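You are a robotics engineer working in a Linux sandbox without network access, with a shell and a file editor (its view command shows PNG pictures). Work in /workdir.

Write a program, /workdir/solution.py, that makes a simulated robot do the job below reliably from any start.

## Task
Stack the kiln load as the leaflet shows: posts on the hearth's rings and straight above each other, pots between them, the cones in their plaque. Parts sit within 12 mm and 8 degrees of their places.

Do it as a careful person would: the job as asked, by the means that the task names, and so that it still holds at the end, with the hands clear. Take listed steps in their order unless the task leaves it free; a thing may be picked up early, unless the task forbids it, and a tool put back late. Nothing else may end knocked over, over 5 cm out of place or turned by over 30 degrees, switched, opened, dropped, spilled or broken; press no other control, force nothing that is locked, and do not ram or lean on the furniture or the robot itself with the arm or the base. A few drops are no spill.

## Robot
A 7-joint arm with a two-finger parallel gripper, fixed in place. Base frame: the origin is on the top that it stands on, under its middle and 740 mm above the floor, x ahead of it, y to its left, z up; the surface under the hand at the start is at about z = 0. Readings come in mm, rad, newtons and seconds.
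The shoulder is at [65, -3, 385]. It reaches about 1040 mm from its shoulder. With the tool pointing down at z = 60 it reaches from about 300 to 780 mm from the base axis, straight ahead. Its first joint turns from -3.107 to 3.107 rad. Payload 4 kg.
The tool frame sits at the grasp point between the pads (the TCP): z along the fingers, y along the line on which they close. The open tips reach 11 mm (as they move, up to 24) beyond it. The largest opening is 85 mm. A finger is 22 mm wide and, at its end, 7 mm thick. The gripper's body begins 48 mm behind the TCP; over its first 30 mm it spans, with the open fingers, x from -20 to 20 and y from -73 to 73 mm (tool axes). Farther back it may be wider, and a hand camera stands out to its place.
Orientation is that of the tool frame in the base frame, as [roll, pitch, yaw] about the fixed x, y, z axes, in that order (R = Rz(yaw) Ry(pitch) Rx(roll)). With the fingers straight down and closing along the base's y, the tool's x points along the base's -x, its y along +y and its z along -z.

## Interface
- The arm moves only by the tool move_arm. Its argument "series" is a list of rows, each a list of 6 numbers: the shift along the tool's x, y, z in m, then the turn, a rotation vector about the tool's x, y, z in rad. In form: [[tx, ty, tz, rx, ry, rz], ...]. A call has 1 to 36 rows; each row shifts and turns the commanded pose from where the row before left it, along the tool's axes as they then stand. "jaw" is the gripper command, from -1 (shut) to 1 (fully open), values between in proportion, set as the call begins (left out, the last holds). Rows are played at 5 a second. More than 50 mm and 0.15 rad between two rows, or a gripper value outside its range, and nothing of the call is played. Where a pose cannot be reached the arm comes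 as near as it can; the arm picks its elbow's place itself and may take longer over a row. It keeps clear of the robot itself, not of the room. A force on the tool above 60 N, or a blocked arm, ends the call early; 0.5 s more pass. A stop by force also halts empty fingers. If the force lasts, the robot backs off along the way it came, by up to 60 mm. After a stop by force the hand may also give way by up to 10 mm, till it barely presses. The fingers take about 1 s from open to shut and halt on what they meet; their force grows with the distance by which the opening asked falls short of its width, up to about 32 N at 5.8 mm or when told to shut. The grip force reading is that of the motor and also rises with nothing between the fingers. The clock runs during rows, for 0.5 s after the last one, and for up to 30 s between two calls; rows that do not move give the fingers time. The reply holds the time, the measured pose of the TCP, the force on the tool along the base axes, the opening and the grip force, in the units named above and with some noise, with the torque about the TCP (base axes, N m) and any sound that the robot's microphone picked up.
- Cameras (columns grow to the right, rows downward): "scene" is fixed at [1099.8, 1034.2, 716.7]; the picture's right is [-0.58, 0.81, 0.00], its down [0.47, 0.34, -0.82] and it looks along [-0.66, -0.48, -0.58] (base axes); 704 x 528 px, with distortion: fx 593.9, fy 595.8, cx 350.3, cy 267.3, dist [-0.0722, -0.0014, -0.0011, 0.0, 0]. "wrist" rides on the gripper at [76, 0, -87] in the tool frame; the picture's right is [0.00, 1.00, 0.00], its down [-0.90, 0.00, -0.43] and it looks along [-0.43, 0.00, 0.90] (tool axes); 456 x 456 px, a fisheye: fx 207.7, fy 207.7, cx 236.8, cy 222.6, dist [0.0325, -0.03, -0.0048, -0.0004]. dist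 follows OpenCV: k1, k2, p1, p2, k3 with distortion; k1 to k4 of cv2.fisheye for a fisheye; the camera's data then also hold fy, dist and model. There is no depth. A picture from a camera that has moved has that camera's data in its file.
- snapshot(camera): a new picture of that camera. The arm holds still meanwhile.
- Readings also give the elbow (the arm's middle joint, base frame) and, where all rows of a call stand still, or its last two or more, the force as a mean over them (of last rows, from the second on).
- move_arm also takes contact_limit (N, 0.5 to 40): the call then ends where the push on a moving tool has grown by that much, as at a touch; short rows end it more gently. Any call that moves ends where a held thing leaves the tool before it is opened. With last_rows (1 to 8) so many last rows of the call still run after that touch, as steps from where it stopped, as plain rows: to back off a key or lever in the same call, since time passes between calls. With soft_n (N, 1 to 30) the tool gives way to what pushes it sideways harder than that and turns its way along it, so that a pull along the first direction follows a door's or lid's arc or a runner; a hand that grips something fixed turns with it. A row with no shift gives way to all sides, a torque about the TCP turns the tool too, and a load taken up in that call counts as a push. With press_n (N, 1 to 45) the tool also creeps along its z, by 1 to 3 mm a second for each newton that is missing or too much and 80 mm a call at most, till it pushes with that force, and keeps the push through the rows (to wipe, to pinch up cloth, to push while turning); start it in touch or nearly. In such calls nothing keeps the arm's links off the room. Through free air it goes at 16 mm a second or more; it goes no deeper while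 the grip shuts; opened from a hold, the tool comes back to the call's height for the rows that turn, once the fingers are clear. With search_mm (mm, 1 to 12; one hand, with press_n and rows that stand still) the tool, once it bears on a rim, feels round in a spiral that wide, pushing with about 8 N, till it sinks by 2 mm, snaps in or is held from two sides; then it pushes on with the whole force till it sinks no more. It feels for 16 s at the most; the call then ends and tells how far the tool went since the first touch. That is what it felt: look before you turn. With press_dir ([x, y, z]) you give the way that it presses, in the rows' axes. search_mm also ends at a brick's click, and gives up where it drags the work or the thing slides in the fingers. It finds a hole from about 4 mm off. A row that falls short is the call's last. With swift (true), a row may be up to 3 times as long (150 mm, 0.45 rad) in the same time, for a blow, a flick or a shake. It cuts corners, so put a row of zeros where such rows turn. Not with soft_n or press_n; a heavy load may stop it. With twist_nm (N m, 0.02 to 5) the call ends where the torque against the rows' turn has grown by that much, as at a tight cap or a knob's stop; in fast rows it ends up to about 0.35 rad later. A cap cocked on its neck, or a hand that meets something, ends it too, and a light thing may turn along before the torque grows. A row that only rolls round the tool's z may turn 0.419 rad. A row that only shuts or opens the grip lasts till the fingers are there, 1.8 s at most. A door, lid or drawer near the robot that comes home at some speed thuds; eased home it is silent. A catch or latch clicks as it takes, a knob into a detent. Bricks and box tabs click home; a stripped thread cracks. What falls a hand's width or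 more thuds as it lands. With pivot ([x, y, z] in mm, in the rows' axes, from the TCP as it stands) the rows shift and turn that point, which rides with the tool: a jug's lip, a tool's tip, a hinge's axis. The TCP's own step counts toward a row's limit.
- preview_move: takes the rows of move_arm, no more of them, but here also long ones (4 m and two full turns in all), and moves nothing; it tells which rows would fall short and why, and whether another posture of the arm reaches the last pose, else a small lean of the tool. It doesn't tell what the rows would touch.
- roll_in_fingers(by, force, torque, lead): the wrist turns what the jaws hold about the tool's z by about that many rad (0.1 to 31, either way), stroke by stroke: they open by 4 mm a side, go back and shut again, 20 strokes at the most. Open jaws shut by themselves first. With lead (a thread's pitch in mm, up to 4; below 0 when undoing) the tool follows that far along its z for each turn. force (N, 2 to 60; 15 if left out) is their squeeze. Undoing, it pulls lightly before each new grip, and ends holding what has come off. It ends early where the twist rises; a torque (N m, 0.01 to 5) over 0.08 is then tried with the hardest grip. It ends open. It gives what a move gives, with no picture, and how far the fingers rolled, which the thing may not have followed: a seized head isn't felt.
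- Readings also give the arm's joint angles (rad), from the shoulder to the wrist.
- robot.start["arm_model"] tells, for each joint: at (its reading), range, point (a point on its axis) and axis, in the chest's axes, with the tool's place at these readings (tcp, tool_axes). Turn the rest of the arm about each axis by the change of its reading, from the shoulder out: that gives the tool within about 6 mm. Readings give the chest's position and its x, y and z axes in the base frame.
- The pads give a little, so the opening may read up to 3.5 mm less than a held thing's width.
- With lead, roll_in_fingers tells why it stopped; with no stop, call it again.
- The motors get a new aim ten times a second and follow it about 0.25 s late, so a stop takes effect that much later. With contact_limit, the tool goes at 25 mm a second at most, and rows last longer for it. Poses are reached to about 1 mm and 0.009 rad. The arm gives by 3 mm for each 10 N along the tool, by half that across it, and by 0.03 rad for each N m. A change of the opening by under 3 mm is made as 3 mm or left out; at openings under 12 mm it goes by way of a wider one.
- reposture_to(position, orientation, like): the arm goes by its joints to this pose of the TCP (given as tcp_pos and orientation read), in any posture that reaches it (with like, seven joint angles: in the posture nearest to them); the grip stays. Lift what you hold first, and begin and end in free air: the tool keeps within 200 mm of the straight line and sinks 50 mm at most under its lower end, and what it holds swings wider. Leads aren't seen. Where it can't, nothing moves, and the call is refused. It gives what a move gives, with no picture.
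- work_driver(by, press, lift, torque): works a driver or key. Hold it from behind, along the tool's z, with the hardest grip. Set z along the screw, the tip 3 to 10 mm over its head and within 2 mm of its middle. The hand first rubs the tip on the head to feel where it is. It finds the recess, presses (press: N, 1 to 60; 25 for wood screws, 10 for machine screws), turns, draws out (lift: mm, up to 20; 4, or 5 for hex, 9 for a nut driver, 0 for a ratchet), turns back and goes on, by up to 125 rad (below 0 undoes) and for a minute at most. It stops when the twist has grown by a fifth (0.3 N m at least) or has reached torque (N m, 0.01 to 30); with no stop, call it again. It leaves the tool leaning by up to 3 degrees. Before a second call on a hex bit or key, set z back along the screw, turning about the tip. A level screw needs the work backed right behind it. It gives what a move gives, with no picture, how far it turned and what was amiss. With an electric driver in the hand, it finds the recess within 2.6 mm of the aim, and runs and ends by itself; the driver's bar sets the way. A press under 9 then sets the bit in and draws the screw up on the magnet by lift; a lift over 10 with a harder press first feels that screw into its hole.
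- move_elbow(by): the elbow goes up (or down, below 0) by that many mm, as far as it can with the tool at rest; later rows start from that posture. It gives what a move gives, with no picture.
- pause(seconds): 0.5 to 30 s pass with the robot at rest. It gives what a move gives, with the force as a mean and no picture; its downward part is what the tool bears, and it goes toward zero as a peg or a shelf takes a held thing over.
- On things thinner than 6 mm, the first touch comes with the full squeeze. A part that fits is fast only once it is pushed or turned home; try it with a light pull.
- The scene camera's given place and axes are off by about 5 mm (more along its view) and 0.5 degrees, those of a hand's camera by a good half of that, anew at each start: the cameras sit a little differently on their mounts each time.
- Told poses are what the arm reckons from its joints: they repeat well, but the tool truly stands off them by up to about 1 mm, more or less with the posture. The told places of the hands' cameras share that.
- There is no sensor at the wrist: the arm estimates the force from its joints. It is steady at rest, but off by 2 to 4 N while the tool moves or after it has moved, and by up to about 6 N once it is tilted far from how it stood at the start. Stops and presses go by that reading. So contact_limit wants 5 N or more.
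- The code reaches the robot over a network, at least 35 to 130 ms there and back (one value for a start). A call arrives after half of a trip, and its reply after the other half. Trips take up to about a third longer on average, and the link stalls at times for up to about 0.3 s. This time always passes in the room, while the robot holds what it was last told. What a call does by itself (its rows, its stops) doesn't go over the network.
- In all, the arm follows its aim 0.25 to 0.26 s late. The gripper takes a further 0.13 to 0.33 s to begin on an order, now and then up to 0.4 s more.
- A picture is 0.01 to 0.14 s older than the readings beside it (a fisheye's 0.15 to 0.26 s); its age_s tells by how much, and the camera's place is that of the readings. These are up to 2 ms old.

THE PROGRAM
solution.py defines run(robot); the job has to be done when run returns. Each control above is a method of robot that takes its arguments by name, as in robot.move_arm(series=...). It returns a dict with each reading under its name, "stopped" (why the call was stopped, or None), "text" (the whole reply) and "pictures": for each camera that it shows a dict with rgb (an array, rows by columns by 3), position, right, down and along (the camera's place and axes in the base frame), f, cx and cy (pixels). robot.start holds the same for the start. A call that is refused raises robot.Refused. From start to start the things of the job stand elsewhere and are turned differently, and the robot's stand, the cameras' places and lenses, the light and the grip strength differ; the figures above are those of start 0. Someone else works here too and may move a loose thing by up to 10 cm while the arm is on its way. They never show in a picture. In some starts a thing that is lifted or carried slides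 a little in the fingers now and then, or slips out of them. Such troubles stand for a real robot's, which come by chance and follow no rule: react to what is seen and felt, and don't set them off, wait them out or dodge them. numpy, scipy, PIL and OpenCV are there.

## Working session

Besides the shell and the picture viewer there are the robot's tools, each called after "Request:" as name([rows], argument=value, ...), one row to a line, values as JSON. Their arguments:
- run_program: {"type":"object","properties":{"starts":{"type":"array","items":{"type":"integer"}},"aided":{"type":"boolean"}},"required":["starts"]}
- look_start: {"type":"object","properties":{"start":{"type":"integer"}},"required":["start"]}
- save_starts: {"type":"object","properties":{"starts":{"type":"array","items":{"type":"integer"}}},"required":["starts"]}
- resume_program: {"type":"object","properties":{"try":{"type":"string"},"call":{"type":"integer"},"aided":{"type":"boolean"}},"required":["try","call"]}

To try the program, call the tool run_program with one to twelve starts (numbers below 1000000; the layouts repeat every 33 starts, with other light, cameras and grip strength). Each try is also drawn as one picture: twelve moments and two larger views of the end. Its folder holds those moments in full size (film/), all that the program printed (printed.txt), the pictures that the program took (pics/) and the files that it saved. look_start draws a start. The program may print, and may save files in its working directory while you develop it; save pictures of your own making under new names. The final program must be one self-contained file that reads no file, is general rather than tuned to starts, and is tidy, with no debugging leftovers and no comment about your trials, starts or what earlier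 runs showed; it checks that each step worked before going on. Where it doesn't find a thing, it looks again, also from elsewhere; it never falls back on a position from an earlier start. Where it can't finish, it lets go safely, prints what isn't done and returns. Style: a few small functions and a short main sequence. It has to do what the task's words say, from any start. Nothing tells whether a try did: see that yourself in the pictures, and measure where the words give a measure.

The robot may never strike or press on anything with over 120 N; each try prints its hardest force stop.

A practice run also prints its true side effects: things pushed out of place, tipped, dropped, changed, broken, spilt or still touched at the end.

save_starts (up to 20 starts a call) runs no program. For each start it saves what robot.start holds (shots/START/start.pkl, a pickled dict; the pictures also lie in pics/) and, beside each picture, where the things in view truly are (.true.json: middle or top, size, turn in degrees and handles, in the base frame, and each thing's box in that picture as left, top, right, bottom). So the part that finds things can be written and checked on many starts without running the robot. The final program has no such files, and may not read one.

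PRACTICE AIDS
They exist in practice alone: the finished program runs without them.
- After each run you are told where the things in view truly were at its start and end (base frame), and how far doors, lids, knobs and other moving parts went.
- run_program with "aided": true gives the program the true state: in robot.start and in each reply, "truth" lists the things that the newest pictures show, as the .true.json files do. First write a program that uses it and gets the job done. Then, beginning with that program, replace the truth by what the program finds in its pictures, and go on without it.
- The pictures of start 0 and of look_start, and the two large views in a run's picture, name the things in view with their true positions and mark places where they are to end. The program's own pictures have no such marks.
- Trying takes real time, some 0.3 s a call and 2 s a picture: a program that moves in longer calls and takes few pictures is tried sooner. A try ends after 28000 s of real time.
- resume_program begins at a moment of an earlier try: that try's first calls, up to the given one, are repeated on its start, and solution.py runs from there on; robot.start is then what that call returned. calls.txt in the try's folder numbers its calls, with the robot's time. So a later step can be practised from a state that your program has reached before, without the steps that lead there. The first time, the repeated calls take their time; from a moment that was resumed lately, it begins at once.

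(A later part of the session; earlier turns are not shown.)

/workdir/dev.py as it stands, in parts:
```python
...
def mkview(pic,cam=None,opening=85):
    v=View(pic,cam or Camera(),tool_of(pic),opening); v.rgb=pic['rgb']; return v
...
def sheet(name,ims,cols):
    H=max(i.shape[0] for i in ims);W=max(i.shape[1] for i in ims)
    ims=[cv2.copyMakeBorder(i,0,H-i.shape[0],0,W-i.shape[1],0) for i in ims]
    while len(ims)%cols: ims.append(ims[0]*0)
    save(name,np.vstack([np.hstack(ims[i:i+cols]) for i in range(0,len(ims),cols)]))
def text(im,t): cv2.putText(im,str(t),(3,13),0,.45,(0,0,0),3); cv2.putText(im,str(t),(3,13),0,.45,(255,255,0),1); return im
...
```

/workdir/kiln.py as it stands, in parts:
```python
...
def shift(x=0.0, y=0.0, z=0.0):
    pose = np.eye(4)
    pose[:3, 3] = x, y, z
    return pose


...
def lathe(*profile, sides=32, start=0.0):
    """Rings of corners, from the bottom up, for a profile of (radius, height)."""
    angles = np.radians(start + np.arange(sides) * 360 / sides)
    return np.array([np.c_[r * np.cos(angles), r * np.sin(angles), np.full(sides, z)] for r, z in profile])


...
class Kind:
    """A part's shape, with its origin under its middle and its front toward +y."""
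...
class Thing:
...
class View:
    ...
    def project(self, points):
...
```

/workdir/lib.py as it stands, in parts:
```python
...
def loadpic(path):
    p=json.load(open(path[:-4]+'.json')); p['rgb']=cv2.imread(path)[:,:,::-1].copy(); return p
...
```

Request:
run_program(starts=[2082,2083,2084,2085,2086,2087,2088,2089,2090,2091,2092,2093])

```text
start 2082: the program ran to its end; ended at 769 s after 405 calls; force stops 0; side effects: none; picture: runs/040_start2082/film.png
truly, at the start (base frame, mm): tall kiln post middle [498.0, 325.0, 42.0], turned -180.0 degrees; sake cup middle [563.0, 325.0, 35.0], turned 180.0 degrees; tall kiln post middle [498.0, 400.0, 42.0], turned -180.0 degrees; sake cup middle [567.0, 468.0, 35.0], turned -13.0 degrees; tall kiln post middle [498.0, 475.0, 42.0], turned -180.0 degrees; sake cup middle [628.0, 250.0, 23.0], turned 175.0 degrees; round kiln shelf middle [700.0, 380.0, 56.0], turned -180.0 degrees; short kiln post middle [202.0, 325.0, 32.0], turned 180.0 degrees; sauce dish middle [111.0, 326.0, 26.0], turned 93.0 degrees; short kiln post middle [202.0, 400.0, 32.0], turned 180.0 degrees; sauce dish middle [137.0, 407.0, 26.0], turned -180.0 degrees; short kiln post middle [202.0, 475.0, 32.0], turned -180.0 degrees; sauce dish middle [282.0, 590.0, 26.0], turned -83.0 degrees; round kiln shelf middle [0.0, 380.0, 56.0], turned -180.0 degrees; bud vase middle [569.0, 600.0, 43.0], turned -134.0 degrees; bud vase middle [725.0, 561.0, 43.0], turned -36.0 degrees
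truly, at the end (base frame, mm): tall kiln post middle [292.0, 433.0, 78.0], turned -165.0 degrees; sake cup middle [350.0, 453.0, 71.0], turned -29.0 degrees; sake cup middle [304.0, 374.0, 71.0], turned -154.0 degrees; round kiln shelf middle [353.0, 398.0, 112.0], turned 93.0 degrees; short kiln post middle [292.0, 434.0, 136.0], turned 180.0 degrees; sauce dish middle [304.0, 374.0, 130.0], turned 150.0 degrees; round kiln shelf middle [348.0, 399.0, 160.0], turned 8.0 degrees; bud vase middle [395.0, 373.0, 195.0], turned -134.0 degrees; bud vase middle [305.0, 372.0, 195.0], turned 53.0 degrees; cone plaque middle [351.0, 443.0, 172.0], turned 180.0 degrees; yellow witness cone middle [384.0, 443.0, 204.0], turned -61.0 degrees; orange witness cone middle [351.0, 447.0, 204.0], turned 180.0 degrees; purple witness cone middle [315.0, 447.0, 204.0], turned 180.0 degrees; kiln hearth middle [350.0, 400.0, 30.0], turned -180.0 degrees; kiln ware board middle [350.0, 450.0, 26.0], turned 180.0 degrees; kiln leaflet middle [345.0, 126.0, 133.0], turned 172.0 degrees
The kiln load is stacked.

start 2083: the program ran to its end; ended at 791 s after 429 calls; force stops 0; side effects: none; picture: runs/040_start2083/film.png
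truly, at the start (base frame, mm): tall kiln post middle [591.0, 242.0, 42.0], turned 73.0 degrees; sake cup middle [663.0, 225.0, 35.0], turned -180.0 degrees; tall kiln post middle [608.0, 289.0, 42.0], turned 164.0 degrees; sake cup middle [663.0, 307.0, 35.0], turned -180.0 degrees; tall kiln post middle [604.0, 366.0, 42.0], turned -178.0 degrees; sake cup middle [663.0, 389.0, 35.0], turned -180.0 degrees; round kiln shelf middle [800.0, 280.0, 56.0], turned -180.0 degrees; short kiln post middle [302.0, 225.0, 32.0], turned 180.0 degrees; sauce dish middle [228.0, 194.0, 26.0], turned 81.0 degrees; short kiln post middle [302.0, 300.0, 32.0], turned 180.0 degrees; sauce dish middle [237.0, 307.0, 26.0], turned -180.0 degrees; short kiln post middle [302.0, 375.0, 32.0], turned -180.0 degrees; sauce dish middle [378.0, 487.0, 26.0], turned 94.0 degrees; round kiln shelf middle [100.0, 280.0, 56.0], turned -180.0 degrees; bud vase middle [635.0, 497.0, 43.0], turned 140.0 degrees; bud vase middle [806.0, 423.0, 43.0], turned -52.0 degrees
truly, at the end (base frame, mm): tall kiln post middle [508.0, 334.0, 78.0], turned 88.0 degrees; sake cup middle [404.0, 274.0, 71.0], turned -165.0 degrees; tall kiln post middle [393.0, 333.0, 78.0], turned 179.0 degrees; sake cup middle [451.0, 352.0, 71.0], turned -180.0 degrees; round kiln shelf middle [450.0, 301.0, 112.0], turned -159.0 degrees; short kiln post middle [393.0, 333.0, 136.0], turned 165.0 degrees; sauce dish middle [405.0, 273.0, 130.0], turned 120.0 degrees; round kiln shelf middle [450.0, 304.0, 160.0], turned 24.0 degrees; bud vase middle [494.0, 274.0, 195.0], turned 125.0 degrees; bud vase middle [406.0, 273.0, 195.0], turned 8.0 degrees; cone plaque middle [449.0, 343.0, 172.0], turned 180.0 degrees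; yellow witness cone middle [486.0, 345.0, 204.0], turned 180.0 degrees; orange witness cone middle [449.0, 345.0, 204.0], turned -180.0 degrees; purple witness cone middle [414.0, 346.0, 204.0], turned -180.0 degrees; kiln hearth middle [450.0, 300.0, 30.0], turned -180.0 degrees; kiln ware board middle [450.0, 350.0, 26.0], turned -180.0 degrees
Looking again: the vase is not where it was.
The kiln load is stacked.

start 2084: the program ran to its end; ended at 822 s after 430 calls; force stops 0; side effects: none; picture: runs/040_start2084/film.png
truly, at the start (base frame, mm): tall kiln post middle [598.0, 325.0, 42.0], turned -180.0 degrees; sake cup middle [663.0, 302.0, 35.0], turned -114.0 degrees; tall kiln post middle [598.0, 400.0, 42.0], turned -180.0 degrees; sake cup middle [663.0, 407.0, 35.0], turned 180.0 degrees; tall kiln post middle [598.0, 475.0, 42.0], turned -180.0 degrees; sake cup middle [663.0, 489.0, 35.0], turned 180.0 degrees; round kiln shelf middle [800.0, 380.0, 56.0], turned -180.0 degrees; short kiln post middle [302.0, 325.0, 32.0], turned 180.0 degrees; sauce dish middle [167.0, 273.0, 20.0], turned -8.0 degrees; short kiln post middle [302.0, 400.0, 32.0], turned 180.0 degrees; sauce dish middle [237.0, 407.0, 26.0], turned -180.0 degrees; short kiln post middle [302.0, 475.0, 32.0], turned 180.0 degrees; sauce dish middle [237.0, 489.0, 26.0], turned -180.0 degrees; round kiln shelf middle [100.0, 380.0, 56.0], turned -180.0 degrees; bud vase middle [681.0, 595.0, 43.0], turned 82.0 degrees; bud vase middle [531.0, 593.0, 43.0], turned -49.0 degrees
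truly, at the end (base frame, mm): tall kiln post middle [509.0, 434.0, 78.0], turned -165.0 degrees; sake cup middle [405.0, 377.0, 71.0], turned 120.0 degrees; tall kiln post middle [393.0, 434.0, 78.0], turned -180.0 degrees; round kiln shelf middle [449.0, 401.0, 112.0], turned -163.0 degrees; short kiln post middle [394.0, 435.0, 136.0], turned 165.0 degrees; sauce dish middle [406.0, 375.0, 130.0], turned 165.0 degrees; round kiln shelf middle [453.0, 402.0, 160.0], turned 21.0 degrees; bud vase middle [407.0, 375.0, 195.0], turned 142.0 degrees; bud vase middle [496.0, 374.0, 195.0], turned -64.0 degrees; cone plaque middle [451.0, 445.0, 172.0], turned 0.0 degrees; yellow witness cone middle [487.0, 449.0, 204.0], turned 180.0 degrees; orange witness cone middle [450.0, 449.0, 204.0], turned -180.0 degrees; purple witness cone middle [412.0, 444.0, 204.0], turned -60.0 degrees; kiln hearth middle [450.0, 400.0, 30.0], turned -180.0 degrees; kiln ware board middle [450.0, 450.0, 26.0], turned -180.0 degrees; kiln leaflet middle [494.0, 121.0, 133.0], turned -174.0 degrees
Looking again: the short post is not where it was.
The kiln load is stacked.

start 2085: the program ran to its end; ended at 831 s after 434 calls; force stops 0; side effects: none; picture: runs/040_start2085/film.png
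truly, at the start (base frame, mm): tall kiln post middle [598.0, 325.0, 42.0], turned -180.0 degrees; sake cup middle [663.0, 325.0, 35.0], turned 180.0 degrees; tall kiln post middle [598.0, 400.0, 42.0], turned -180.0 degrees; sake cup middle [663.0, 407.0, 35.0], turned -180.0 degrees; tall kiln post middle [598.0, 475.0, 42.0], turned -180.0 degrees; sake cup middle [663.0, 489.0, 35.0], turned -180.0 degrees; round kiln shelf middle [800.0, 380.0, 56.0], turned -180.0 degrees; short kiln post middle [302.0, 325.0, 32.0], turned 180.0 degrees; sauce dish middle [237.0, 325.0, 26.0], turned -180.0 degrees; short kiln post middle [302.0, 400.0, 32.0], turned 180.0 degrees; sauce dish middle [237.0, 407.0, 26.0], turned -180.0 degrees; short kiln post middle [302.0, 475.0, 32.0], turned -180.0 degrees; sauce dish middle [474.0, 593.0, 26.0], turned 145.0 degrees; round kiln shelf middle [100.0, 380.0, 56.0], turned -180.0 degrees; bud vase middle [651.0, 567.0, 43.0], turned -166.0 degrees; bud vase middle [823.0, 599.0, 43.0], turned 9.0 degrees
truly, at the end (base frame, mm): sake cup middle [404.0, 374.0, 71.0], turned 120.0 degrees; tall kiln post middle [392.0, 434.0, 78.0], turned -165.0 degrees; round kiln shelf middle [449.0, 401.0, 112.0], turned -163.0 degrees; short kiln post middle [393.0, 434.0, 136.0], turned 150.0 degrees; sauce dish middle [405.0, 374.0, 130.0], turned 130.0 degrees; round kiln shelf middle [450.0, 401.0, 160.0], turned 24.0 degrees; bud vase middle [494.0, 373.0, 195.0], turned 180.0 degrees; bud vase middle [404.0, 375.0, 195.0], turned 97.0 degrees; cone plaque middle [450.0, 445.0, 172.0], turned 180.0 degrees; yellow witness cone middle [485.0, 449.0, 204.0], turned -180.0 degrees; orange witness cone middle [450.0, 449.0, 204.0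], turned 180.0 degrees; purple witness cone middle [416.0, 445.0, 204.0], turned 60.0 degrees; kiln hearth middle [450.0, 400.0, 30.0], turned -180.0 degrees; kiln ware board middle [450.0, 450.0, 26.0], turned -180.0 degrees; kiln leaflet middle [493.0, 116.0, 133.0], turned -169.0 degrees
Looking again: the short post is not where it was.
The kiln load is stacked.

start 2086: the program ran to its end; ended at 759 s after 403 calls; force stops 0; side effects: none; picture: runs/040_start2086/film.png
truly, at the start (base frame, mm): tall kiln post middle [598.0, 325.0, 42.0], turned -180.0 degrees; sake cup middle [663.0, 325.0, 35.0], turned 180.0 degrees; tall kiln post middle [607.0, 395.0, 42.0], turned -150.0 degrees; sake cup middle [663.0, 407.0, 35.0], turned -180.0 degrees; tall kiln post middle [598.0, 475.0, 42.0], turned -180.0 degrees; sake cup middle [663.0, 489.0, 35.0], turned -180.0 degrees; round kiln shelf middle [800.0, 380.0, 56.0], turned -180.0 degrees; short kiln post middle [307.0, 316.0, 32.0], turned 133.0 degrees; sauce dish middle [216.0, 330.0, 26.0], turned 53.0 degrees; short kiln post middle [302.0, 400.0, 32.0], turned 180.0 degrees; sauce dish middle [237.0, 407.0, 26.0], turned -180.0 degrees; short kiln post middle [302.0, 475.0, 32.0], turned -180.0 degrees; sauce dish middle [237.0, 489.0, 26.0], turned -180.0 degrees; round kiln shelf middle [100.0, 380.0, 56.0], turned -180.0 degrees; bud vase middle [572.0, 587.0, 43.0], turned -34.0 degrees; bud vase middle [655.0, 591.0, 43.0], turned -163.0 degrees
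truly, at the end (base frame, mm): tall kiln post middle [509.0, 433.0, 78.0], turned -134.0 degrees; sake cup middle [406.0, 375.0, 71.0], turned 120.0 degrees; tall kiln post middle [394.0, 433.0, 78.0], turned -165.0 degrees; round kiln shelf middle [449.0, 401.0, 112.0], turned -163.0 degrees; short kiln post middle [394.0, 435.0, 136.0], turned 118.0 degrees; sauce dish middle [406.0, 374.0, 130.0], turned 165.0 degrees; round kiln shelf middle [454.0, 400.0, 160.0], turned 21.0 degrees; bud vase middle [496.0, 373.0, 195.0], turned -50.0 degrees; bud vase middle [407.0, 375.0, 195.0], turned -118.0 degrees; cone plaque middle [451.0, 443.0, 172.0], turned 180.0 degrees; yellow witness cone middle [490.0, 443.0, 204.0], turned 60.0 degrees; orange witness cone middle [451.0, 446.0, 204.0], turned 180.0 degrees; purple witness cone middle [415.0, 447.0, 204.0], turned 180.0 degrees; kiln hearth middle [450.0, 400.0, 30.0], turned -180.0 degrees; kiln ware board middle [450.0, 450.0, 26.0], turned -180.0 degrees; kiln leaflet middle [491.0, 113.0, 133.0], turned -178.0 degrees
The kiln load is stacked.

start 2087: the program ran to its end; ended at 779 s after 409 calls; force stops 0; side effects: none; picture: runs/040_start2087/film.png
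truly, at the start (base frame, mm): tall kiln post middle [598.0, 325.0, 42.0], turned -180.0 degrees; sake cup middle [663.0, 325.0, 35.0], turned 180.0 degrees; tall kiln post middle [598.0, 400.0, 42.0], turned -180.0 degrees; sake cup middle [663.0, 407.0, 35.0], turned -180.0 degrees; tall kiln post middle [598.0, 475.0, 42.0], turned -180.0 degrees; sake cup middle [663.0, 489.0, 35.0], turned -180.0 degrees; round kiln shelf middle [800.0, 380.0, 56.0], turned -180.0 degrees; short kiln post middle [302.0, 325.0, 32.0], turned 180.0 degrees; sauce dish middle [237.0, 325.0, 26.0], turned -180.0 degrees; short kiln post middle [302.0, 400.0, 32.0], turned 180.0 degrees; sauce dish middle [238.0, 469.0, 26.0], turned -68.0 degrees; short kiln post middle [302.0, 475.0, 32.0], turned -180.0 degrees; sauce dish middle [402.0, 581.0, 26.0], turned 22.0 degrees; round kiln shelf middle [100.0, 380.0, 56.0], turned -180.0 degrees; bud vase middle [685.0, 562.0, 43.0], turned -81.0 degrees; bud vase middle [563.0, 575.0, 43.0], turned -9.0 degrees
truly, at the end (base frame, mm): sake cup middle [450.0, 454.0, 71.0], turned -165.0 degrees; tall kiln post middle [507.0, 435.0, 78.0], turned -165.0 degrees; sake cup middle [404.0, 374.0, 71.0], turned 120.0 degrees; tall kiln post middle [392.0, 435.0, 78.0], turned -180.0 degrees; round kiln shelf middle [449.0, 401.0, 112.0], turned -163.0 degrees; short kiln post middle [393.0, 435.0, 136.0], turned 150.0 degrees; sauce dish middle [405.0, 375.0, 130.0], turned 8.0 degrees; round kiln shelf middle [449.0, 401.0, 160.0], turned 24.0 degrees; bud vase middle [404.0, 375.0, 195.0], turned -38.0 degrees; bud vase middle [494.0, 374.0, 195.0], turned -24.0 degrees; cone plaque middle [451.0, 445.0, 172.0], turned 180.0 degrees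; yellow witness cone middle [488.0, 448.0, 204.0], turned -180.0 degrees; orange witness cone middle [450.0, 448.0, 204.0], turned 179.0 degrees; purple witness cone middle [416.0, 448.0, 204.0], turned 179.0 degrees; kiln hearth middle [450.0, 400.0, 30.0], turned -180.0 degrees; kiln ware board middle [450.0, 450.0, 26.0], turned -180.0 degrees
The kiln load is stacked.

start 2088: the program ran to its end; ended at 779 s after 428 calls; force stops 0; side effects: none; picture: runs/040_start2088/film.png
truly, at the start (base frame, mm): tall kiln post middle [598.0, 325.0, 42.0], turned -180.0 degrees; sake cup middle [663.0, 325.0, 35.0], turned 180.0 degrees; tall kiln post middle [598.0, 400.0, 42.0], turned -180.0 degrees; sake cup middle [663.0, 407.0, 35.0], turned -180.0 degrees; tall kiln post middle [598.0, 475.0, 42.0], turned -180.0 degrees; sake cup middle [663.0, 489.0, 35.0], turned -180.0 degrees; round kiln shelf middle [800.0, 380.0, 56.0], turned -180.0 degrees; short kiln post middle [302.0, 325.0, 32.0], turned 180.0 degrees; sauce dish middle [193.0, 287.0, 26.0], turned -83.0 degrees; short kiln post middle [302.0, 400.0, 32.0], turned 180.0 degrees; sauce dish middle [390.0, 596.0, 26.0], turned 107.0 degrees; short kiln post middle [302.0, 475.0, 32.0], turned -180.0 degrees; sauce dish middle [237.0, 489.0, 26.0], turned -180.0 degrees; round kiln shelf middle [100.0, 380.0, 56.0], turned -180.0 degrees; bud vase middle [505.0, 571.0, 43.0], turned -13.0 degrees; bud vase middle [645.0, 611.0, 43.0], turned 38.0 degrees
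truly, at the end (base frame, mm): tall kiln post middle [507.0, 434.0, 78.0], turned -180.0 degrees; sake cup middle [404.0, 375.0, 71.0], turned -119.0 degrees; tall kiln post middle [393.0, 435.0, 78.0], turned -180.0 degrees; round kiln shelf middle [449.0, 401.0, 112.0], turned -163.0 degrees; short kiln post middle [393.0, 435.0, 136.0], turned 165.0 degrees; sauce dish middle [405.0, 375.0, 130.0], turned 93.0 degrees; round kiln shelf middle [454.0, 400.0, 160.0], turned 20.0 degrees; bud vase middle [494.0, 374.0, 195.0], turned -29.0 degrees; bud vase middle [406.0, 375.0, 195.0], turned 83.0 degrees; cone plaque middle [450.0, 445.0, 172.0], turned -180.0 degrees; yellow witness cone middle [483.0, 446.0, 204.0], turned -60.0 degrees; orange witness cone middle [450.0, 449.0, 204.0], turned 179.0 degrees; purple witness cone middle [414.0, 449.0, 204.0], turned -180.0 degrees; kiln hearth middle [450.0, 400.0, 30.0], turned -180.0 degrees; kiln ware board middle [450.0, 450.0, 26.0], turned -180.0 degrees; kiln leaflet middle [446.0, 111.0, 133.0], turned 176.0 degrees
Looking again: the cup is not where it was.
The kiln load is stacked.

start 2089: the program ran to its end; ended at 779 s after 406 calls; force stops 0; side effects: none; picture: runs/040_start2089/film.png
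truly, at the start (base frame, mm): tall kiln post middle [598.0, 325.0, 42.0], turned -180.0 degrees; sake cup middle [663.0, 325.0, 35.0], turned 180.0 degrees; tall kiln post middle [598.0, 400.0, 42.0], turned -180.0 degrees; sake cup middle [663.0, 407.0, 35.0], turned -180.0 degrees; tall kiln post middle [598.0, 475.0, 42.0], turned -180.0 degrees; sake cup middle [663.0, 489.0, 35.0], turned -180.0 degrees; round kiln shelf middle [800.0, 380.0, 56.0], turned -180.0 degrees; short kiln post middle [302.0, 325.0, 32.0], turned 180.0 degrees; sauce dish middle [237.0, 325.0, 26.0], turned -180.0 degrees; short kiln post middle [290.0, 409.0, 32.0], turned -1.0 degrees; sauce dish middle [237.0, 407.0, 26.0], turned -180.0 degrees; short kiln post middle [302.0, 475.0, 32.0], turned -180.0 degrees; sauce dish middle [431.0, 589.0, 26.0], turned -112.0 degrees; round kiln shelf middle [100.0, 380.0, 56.0], turned -180.0 degrees; bud vase middle [549.0, 579.0, 43.0], turned -54.0 degrees; bud vase middle [694.0, 559.0, 43.0], turned -4.0 degrees
truly, at the end (base frame, mm): sake cup middle [450.0, 453.0, 71.0], turned -165.0 degrees; tall kiln post middle [508.0, 434.0, 78.0], turned -164.0 degrees; sake cup middle [405.0, 375.0, 71.0], turned 120.0 degrees; tall kiln post middle [394.0, 434.0, 78.0], turned -180.0 degrees; round kiln shelf middle [451.0, 399.0, 112.0], turned 107.0 degrees; short kiln post middle [393.0, 435.0, 136.0], turned 151.0 degrees; sauce dish middle [405.0, 375.0, 130.0], turned -128.0 degrees; round kiln shelf middle [452.0, 401.0, 160.0], turned 21.0 degrees; bud vase middle [495.0, 373.0, 195.0], turned -69.0 degrees; bud vase middle [407.0, 374.0, 195.0], turned 41.0 degrees; cone plaque middle [449.0, 444.0, 172.0], turned 180.0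 degrees; yellow witness cone middle [487.0, 444.0, 204.0], turned 60.0 degrees; orange witness cone middle [449.0, 449.0, 204.0], turned -180.0 degrees; purple witness cone middle [413.0, 449.0, 204.0], turned 180.0 degrees; kiln hearth middle [450.0, 400.0, 30.0], turned -180.0 degrees; kiln leaflet middle [403.0, 160.0, 133.0], turned -179.0 degrees
The kiln load is stacked.

start 2090: the program ran to its end; ended at 760 s after 406 calls; force stops 0; side effects: none; picture: runs/040_start2090/film.png
truly, at the start (base frame, mm): tall kiln post middle [598.0, 325.0, 42.0], turned -180.0 degrees; sake cup middle [664.0, 295.0, 35.0], turned 170.0 degrees; tall kiln post middle [598.0, 400.0, 42.0], turned -180.0 degrees; sake cup middle [663.0, 407.0, 35.0], turned -180.0 degrees; tall kiln post middle [598.0, 475.0, 42.0], turned -180.0 degrees; sake cup middle [663.0, 489.0, 35.0], turned -180.0 degrees; round kiln shelf middle [800.0, 380.0, 56.0], turned -180.0 degrees; short kiln post middle [302.0, 325.0, 32.0], turned 180.0 degrees; sauce dish middle [223.0, 305.0, 26.0], turned -84.0 degrees; short kiln post middle [302.0, 400.0, 32.0], turned 180.0 degrees; sauce dish middle [237.0, 407.0, 26.0], turned -180.0 degrees; short kiln post middle [302.0, 475.0, 32.0], turned 180.0 degrees; sauce dish middle [189.0, 610.0, 26.0], turned -7.0 degrees; round kiln shelf middle [100.0, 380.0, 56.0], turned -180.0 degrees; bud vase middle [693.0, 595.0, 43.0], turned 88.0 degrees; bud vase middle [818.0, 525.0, 43.0], turned -55.0 degrees
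truly, at the end (base frame, mm): sake cup middle [450.0, 454.0, 71.0], turned -175.0 degrees; tall kiln post middle [508.0, 435.0, 78.0], turned -165.0 degrees; sake cup middle [405.0, 375.0, 71.0], turned 120.0 degrees; tall kiln post middle [393.0, 434.0, 78.0], turned 180.0 degrees; round kiln shelf middle [451.0, 400.0, 112.0], turned -163.0 degrees; short kiln post middle [393.0, 435.0, 136.0], turned 158.0 degrees; sauce dish middle [404.0, 377.0, 130.0], turned -38.0 degrees; round kiln shelf middle [450.0, 402.0, 160.0], turned 20.0 degrees; bud vase middle [495.0, 375.0, 195.0], turned 133.0 degrees; bud vase middle [405.0, 377.0, 195.0], turned 16.0 degrees; cone plaque middle [451.0, 446.0, 172.0], turned 0.0 degrees; yellow witness cone middle [486.0, 450.0, 204.0], turned 180.0 degrees; orange witness cone middle [450.0, 450.0, 204.0], turned -180.0 degrees; purple witness cone middle [415.0, 450.0, 204.0], turned -180.0 degrees; kiln hearth middle [450.0, 400.0, 30.0], turned -180.0 degrees; kiln ware board middle [450.0, 450.0, 26.0], turned -180.0 degrees
The kiln load is stacked.

start 2091: the program ran to its end; ended at 938 s after 507 calls; force stops 0; side effects: none; picture: runs/040_start2091/film.png
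truly, at the start (base frame, mm): tall kiln post middle [598.0, 325.0, 42.0], turned -180.0 degrees; sake cup middle [665.0, 306.0, 35.0], turned 127.0 degrees; tall kiln post middle [598.0, 400.0, 42.0], turned -180.0 degrees; sake cup middle [656.0, 389.0, 35.0], turned 67.0 degrees; tall kiln post middle [606.0, 483.0, 42.0], turned 143.0 degrees; sake cup middle [663.0, 489.0, 35.0], turned -180.0 degrees; round kiln shelf middle [800.0, 380.0, 56.0], turned -180.0 degrees; short kiln post middle [302.0, 325.0, 32.0], turned 180.0 degrees; sauce dish middle [237.0, 325.0, 26.0], turned -180.0 degrees; short kiln post middle [302.0, 400.0, 32.0], turned 180.0 degrees; sauce dish middle [184.0, 604.0, 26.0], turned -160.0 degrees; short kiln post middle [287.0, 490.0, 32.0], turned -130.0 degrees; sauce dish middle [389.0, 585.0, 26.0], turned -36.0 degrees; round kiln shelf middle [100.0, 380.0, 56.0], turned -180.0 degrees; bud vase middle [627.0, 569.0, 43.0], turned -66.0 degrees; bud vase middle [835.0, 602.0, 43.0], turned 2.0 degrees
truly, at the end (base frame, mm): sake cup middle [404.0, 372.0, 71.0], turned 13.0 degrees; tall kiln post middle [393.0, 433.0, 78.0], turned 158.0 degrees; round kiln shelf middle [445.0, 399.0, 112.0], turned -163.0 degrees; short kiln post middle [393.0, 433.0, 136.0], turned 150.0 degrees; sauce dish middle [406.0, 372.0, 130.0], turned 174.0 degrees; round kiln shelf middle [451.0, 401.0, 160.0], turned 26.0 degrees; bud vase middle [495.0, 373.0, 195.0], turned -58.0 degrees; bud vase middle [405.0, 374.0, 195.0], turned 84.0 degrees; cone plaque middle [450.0, 442.0, 172.0], turned 180.0 degrees; yellow witness cone middle [485.0, 445.0, 204.0], turned 180.0 degrees; orange witness cone middle [450.0, 445.0, 204.0], turned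 -180.0 degrees; purple witness cone middle [414.0, 446.0, 204.0], turned -180.0 degrees; kiln hearth middle [450.0, 400.0, 30.0], turned -180.0 degrees; kiln ware board middle [450.0, 450.0, 26.0], turned -180.0 degrees; kiln leaflet middle [436.0, 147.0, 133.0], turned 177.0 degrees
Looking again: stopped in row 4: the held thing left the tool; the commanded pose is now the measured one.
Looking again: stopped in row 7: the held thing left the tool; the commanded pose is now the measured one.
The kiln load is stacked.

start 2092: the program ran to its end; ended at 775 s after 406 calls; force stops 0; side effects: none; picture: runs/040_start2092/film.png
truly, at the start (base frame, mm): tall kiln post middle [548.0, 325.0, 42.0], turned -180.0 degrees; sake cup middle [613.0, 325.0, 35.0], turned 180.0 degrees; tall kiln post middle [536.0, 391.0, 42.0], turned -62.0 degrees; sake cup middle [621.0, 411.0, 35.0], turned -102.0 degrees; tall kiln post middle [548.0, 475.0, 42.0], turned -180.0 degrees; sake cup middle [616.0, 518.0, 35.0], turned -87.0 degrees; round kiln shelf middle [750.0, 380.0, 56.0], turned -180.0 degrees; short kiln post middle [242.0, 344.0, 32.0], turned 97.0 degrees; sauce dish middle [170.0, 318.0, 26.0], turned 42.0 degrees; short kiln post middle [252.0, 400.0, 32.0], turned 180.0 degrees; sauce dish middle [187.0, 407.0, 26.0], turned -180.0 degrees; short kiln post middle [252.0, 475.0, 32.0], turned 180.0 degrees; sauce dish middle [187.0, 489.0, 26.0], turned -180.0 degrees; round kiln shelf middle [50.0, 380.0, 56.0], turned -180.0 degrees; bud vase middle [606.0, 583.0, 43.0], turned 164.0 degrees; bud vase middle [756.0, 609.0, 43.0], turned -95.0 degrees
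truly, at the end (base frame, mm): tall kiln post middle [458.0, 435.0, 78.0], turned -165.0 degrees; sake cup middle [355.0, 375.0, 71.0], turned -170.0 degrees; tall kiln post middle [343.0, 435.0, 78.0], turned -47.0 degrees; round kiln shelf middle [399.0, 402.0, 112.0], turned -163.0 degrees; short kiln post middle [342.0, 434.0, 136.0], turned 80.0 degrees; round kiln shelf middle [397.0, 403.0, 160.0], turned 18.0 degrees; bud vase middle [445.0, 374.0, 195.0], turned 179.0 degrees; bud vase middle [353.0, 376.0, 195.0], turned -1.0 degrees; cone plaque middle [401.0, 445.0, 172.0], turned -180.0 degrees; yellow witness cone middle [436.0, 449.0, 204.0], turned 180.0 degrees; orange witness cone middle [401.0, 449.0, 204.0], turned -180.0 degrees; purple witness cone middle [364.0, 449.0, 204.0], turned 180.0 degrees; kiln hearth middle [400.0, 400.0, 30.0], turned -180.0 degrees; kiln ware board middle [400.0, 450.0, 26.0], turned -180.0 degrees; kiln leaflet middle [458.0, 112.0, 133.0], turned -165.0 degrees
The kiln load is stacked.

start 2093: the program ran to its end; ended at 786 s after 421 calls; force stops 0; side effects: none; picture: runs/040_start2093/film.png
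truly, at the start (base frame, mm): tall kiln post middle [539.0, 319.0, 42.0], turned 6.0 degrees; sake cup middle [609.0, 305.0, 35.0], turned 89.0 degrees; tall kiln post middle [548.0, 400.0, 42.0], turned -180.0 degrees; sake cup middle [613.0, 407.0, 35.0], turned 180.0 degrees; tall kiln post middle [548.0, 475.0, 42.0], turned -180.0 degrees; sake cup middle [613.0, 489.0, 35.0], turned -180.0 degrees; round kiln shelf middle [750.0, 380.0, 56.0], turned -180.0 degrees; short kiln post middle [252.0, 325.0, 32.0], turned 180.0 degrees; sauce dish middle [142.0, 273.0, 20.0], turned -81.0 degrees; short kiln post middle [252.0, 400.0, 32.0], turned 180.0 degrees; sauce dish middle [187.0, 407.0, 26.0], turned -180.0 degrees; short kiln post middle [242.0, 468.0, 32.0], turned 102.0 degrees; sauce dish middle [187.0, 489.0, 26.0], turned -180.0 degrees; round kiln shelf middle [50.0, 380.0, 56.0], turned -180.0 degrees; bud vase middle [634.0, 568.0, 43.0], turned -65.0 degrees; bud vase middle [748.0, 560.0, 43.0], turned 159.0 degrees
truly, at the end (base frame, mm): sake cup middle [355.0, 375.0, 71.0], turned 104.0 degrees; tall kiln post middle [344.0, 434.0, 78.0], turned -165.0 degrees; round kiln shelf middle [402.0, 400.0, 112.0], turned 89.0 degrees; short kiln post middle [343.0, 435.0, 136.0], turned 150.0 degrees; sauce dish middle [354.0, 374.0, 130.0], turned 150.0 degrees; round kiln shelf middle [399.0, 401.0, 160.0], turned 17.0 degrees; bud vase middle [445.0, 373.0, 195.0], turned -49.0 degrees; bud vase middle [355.0, 373.0, 195.0], turned -126.0 degrees; cone plaque middle [399.0, 443.0, 172.0], turned 180.0 degrees; yellow witness cone middle [436.0, 447.0, 204.0], turned 180.0 degrees; orange witness cone middle [399.0, 446.0, 204.0], turned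 180.0 degrees; purple witness cone middle [363.0, 446.0, 204.0], turned 179.0 degrees; kiln hearth middle [400.0, 400.0, 30.0], turned -180.0 degrees; kiln ware board middle [400.0, 450.0, 26.0], turned 180.0 degrees; kiln leaflet middle [448.0, 113.0, 133.0], turned -174.0 degrees
The kiln load is stacked.
```

```bash
cd /workdir && python - <<'E'
from dev import *
ims=[]
for s in range(2082,2094):
    fs=sorted(glob.glob(f'runs/040_start{s}/pics/*wrist.png'),key=lambda p:int(os.path.basename(p).split('_')[0]))
    H={2082:(350,400),2083:(450,300),2092:(400,400),2093:(400,400)}.get(s,(450,400))
    for f in fs[-2:]:
        v=mkview(lib.loadpic(f)); t=Thing(Kind('x',1,lathe((90,0),(90,200)),(0,0)),shift(*H,36))
        px=v.project(t.corners); m=(px.max(0)+px.min(0))/2; n=230; k=n/np.ptp(px,axis=0).max()/1.02
        ims.append(text(cv2.warpAffine(v.rgb,np.array([[k,0,n/2-k*m[0]],[0,k,n/2-k*m[1]]]),(n,n),flags=cv2.INTER_CUBIC),s))
sheet('a',ims,6)
E
```

```text
(no output)
```

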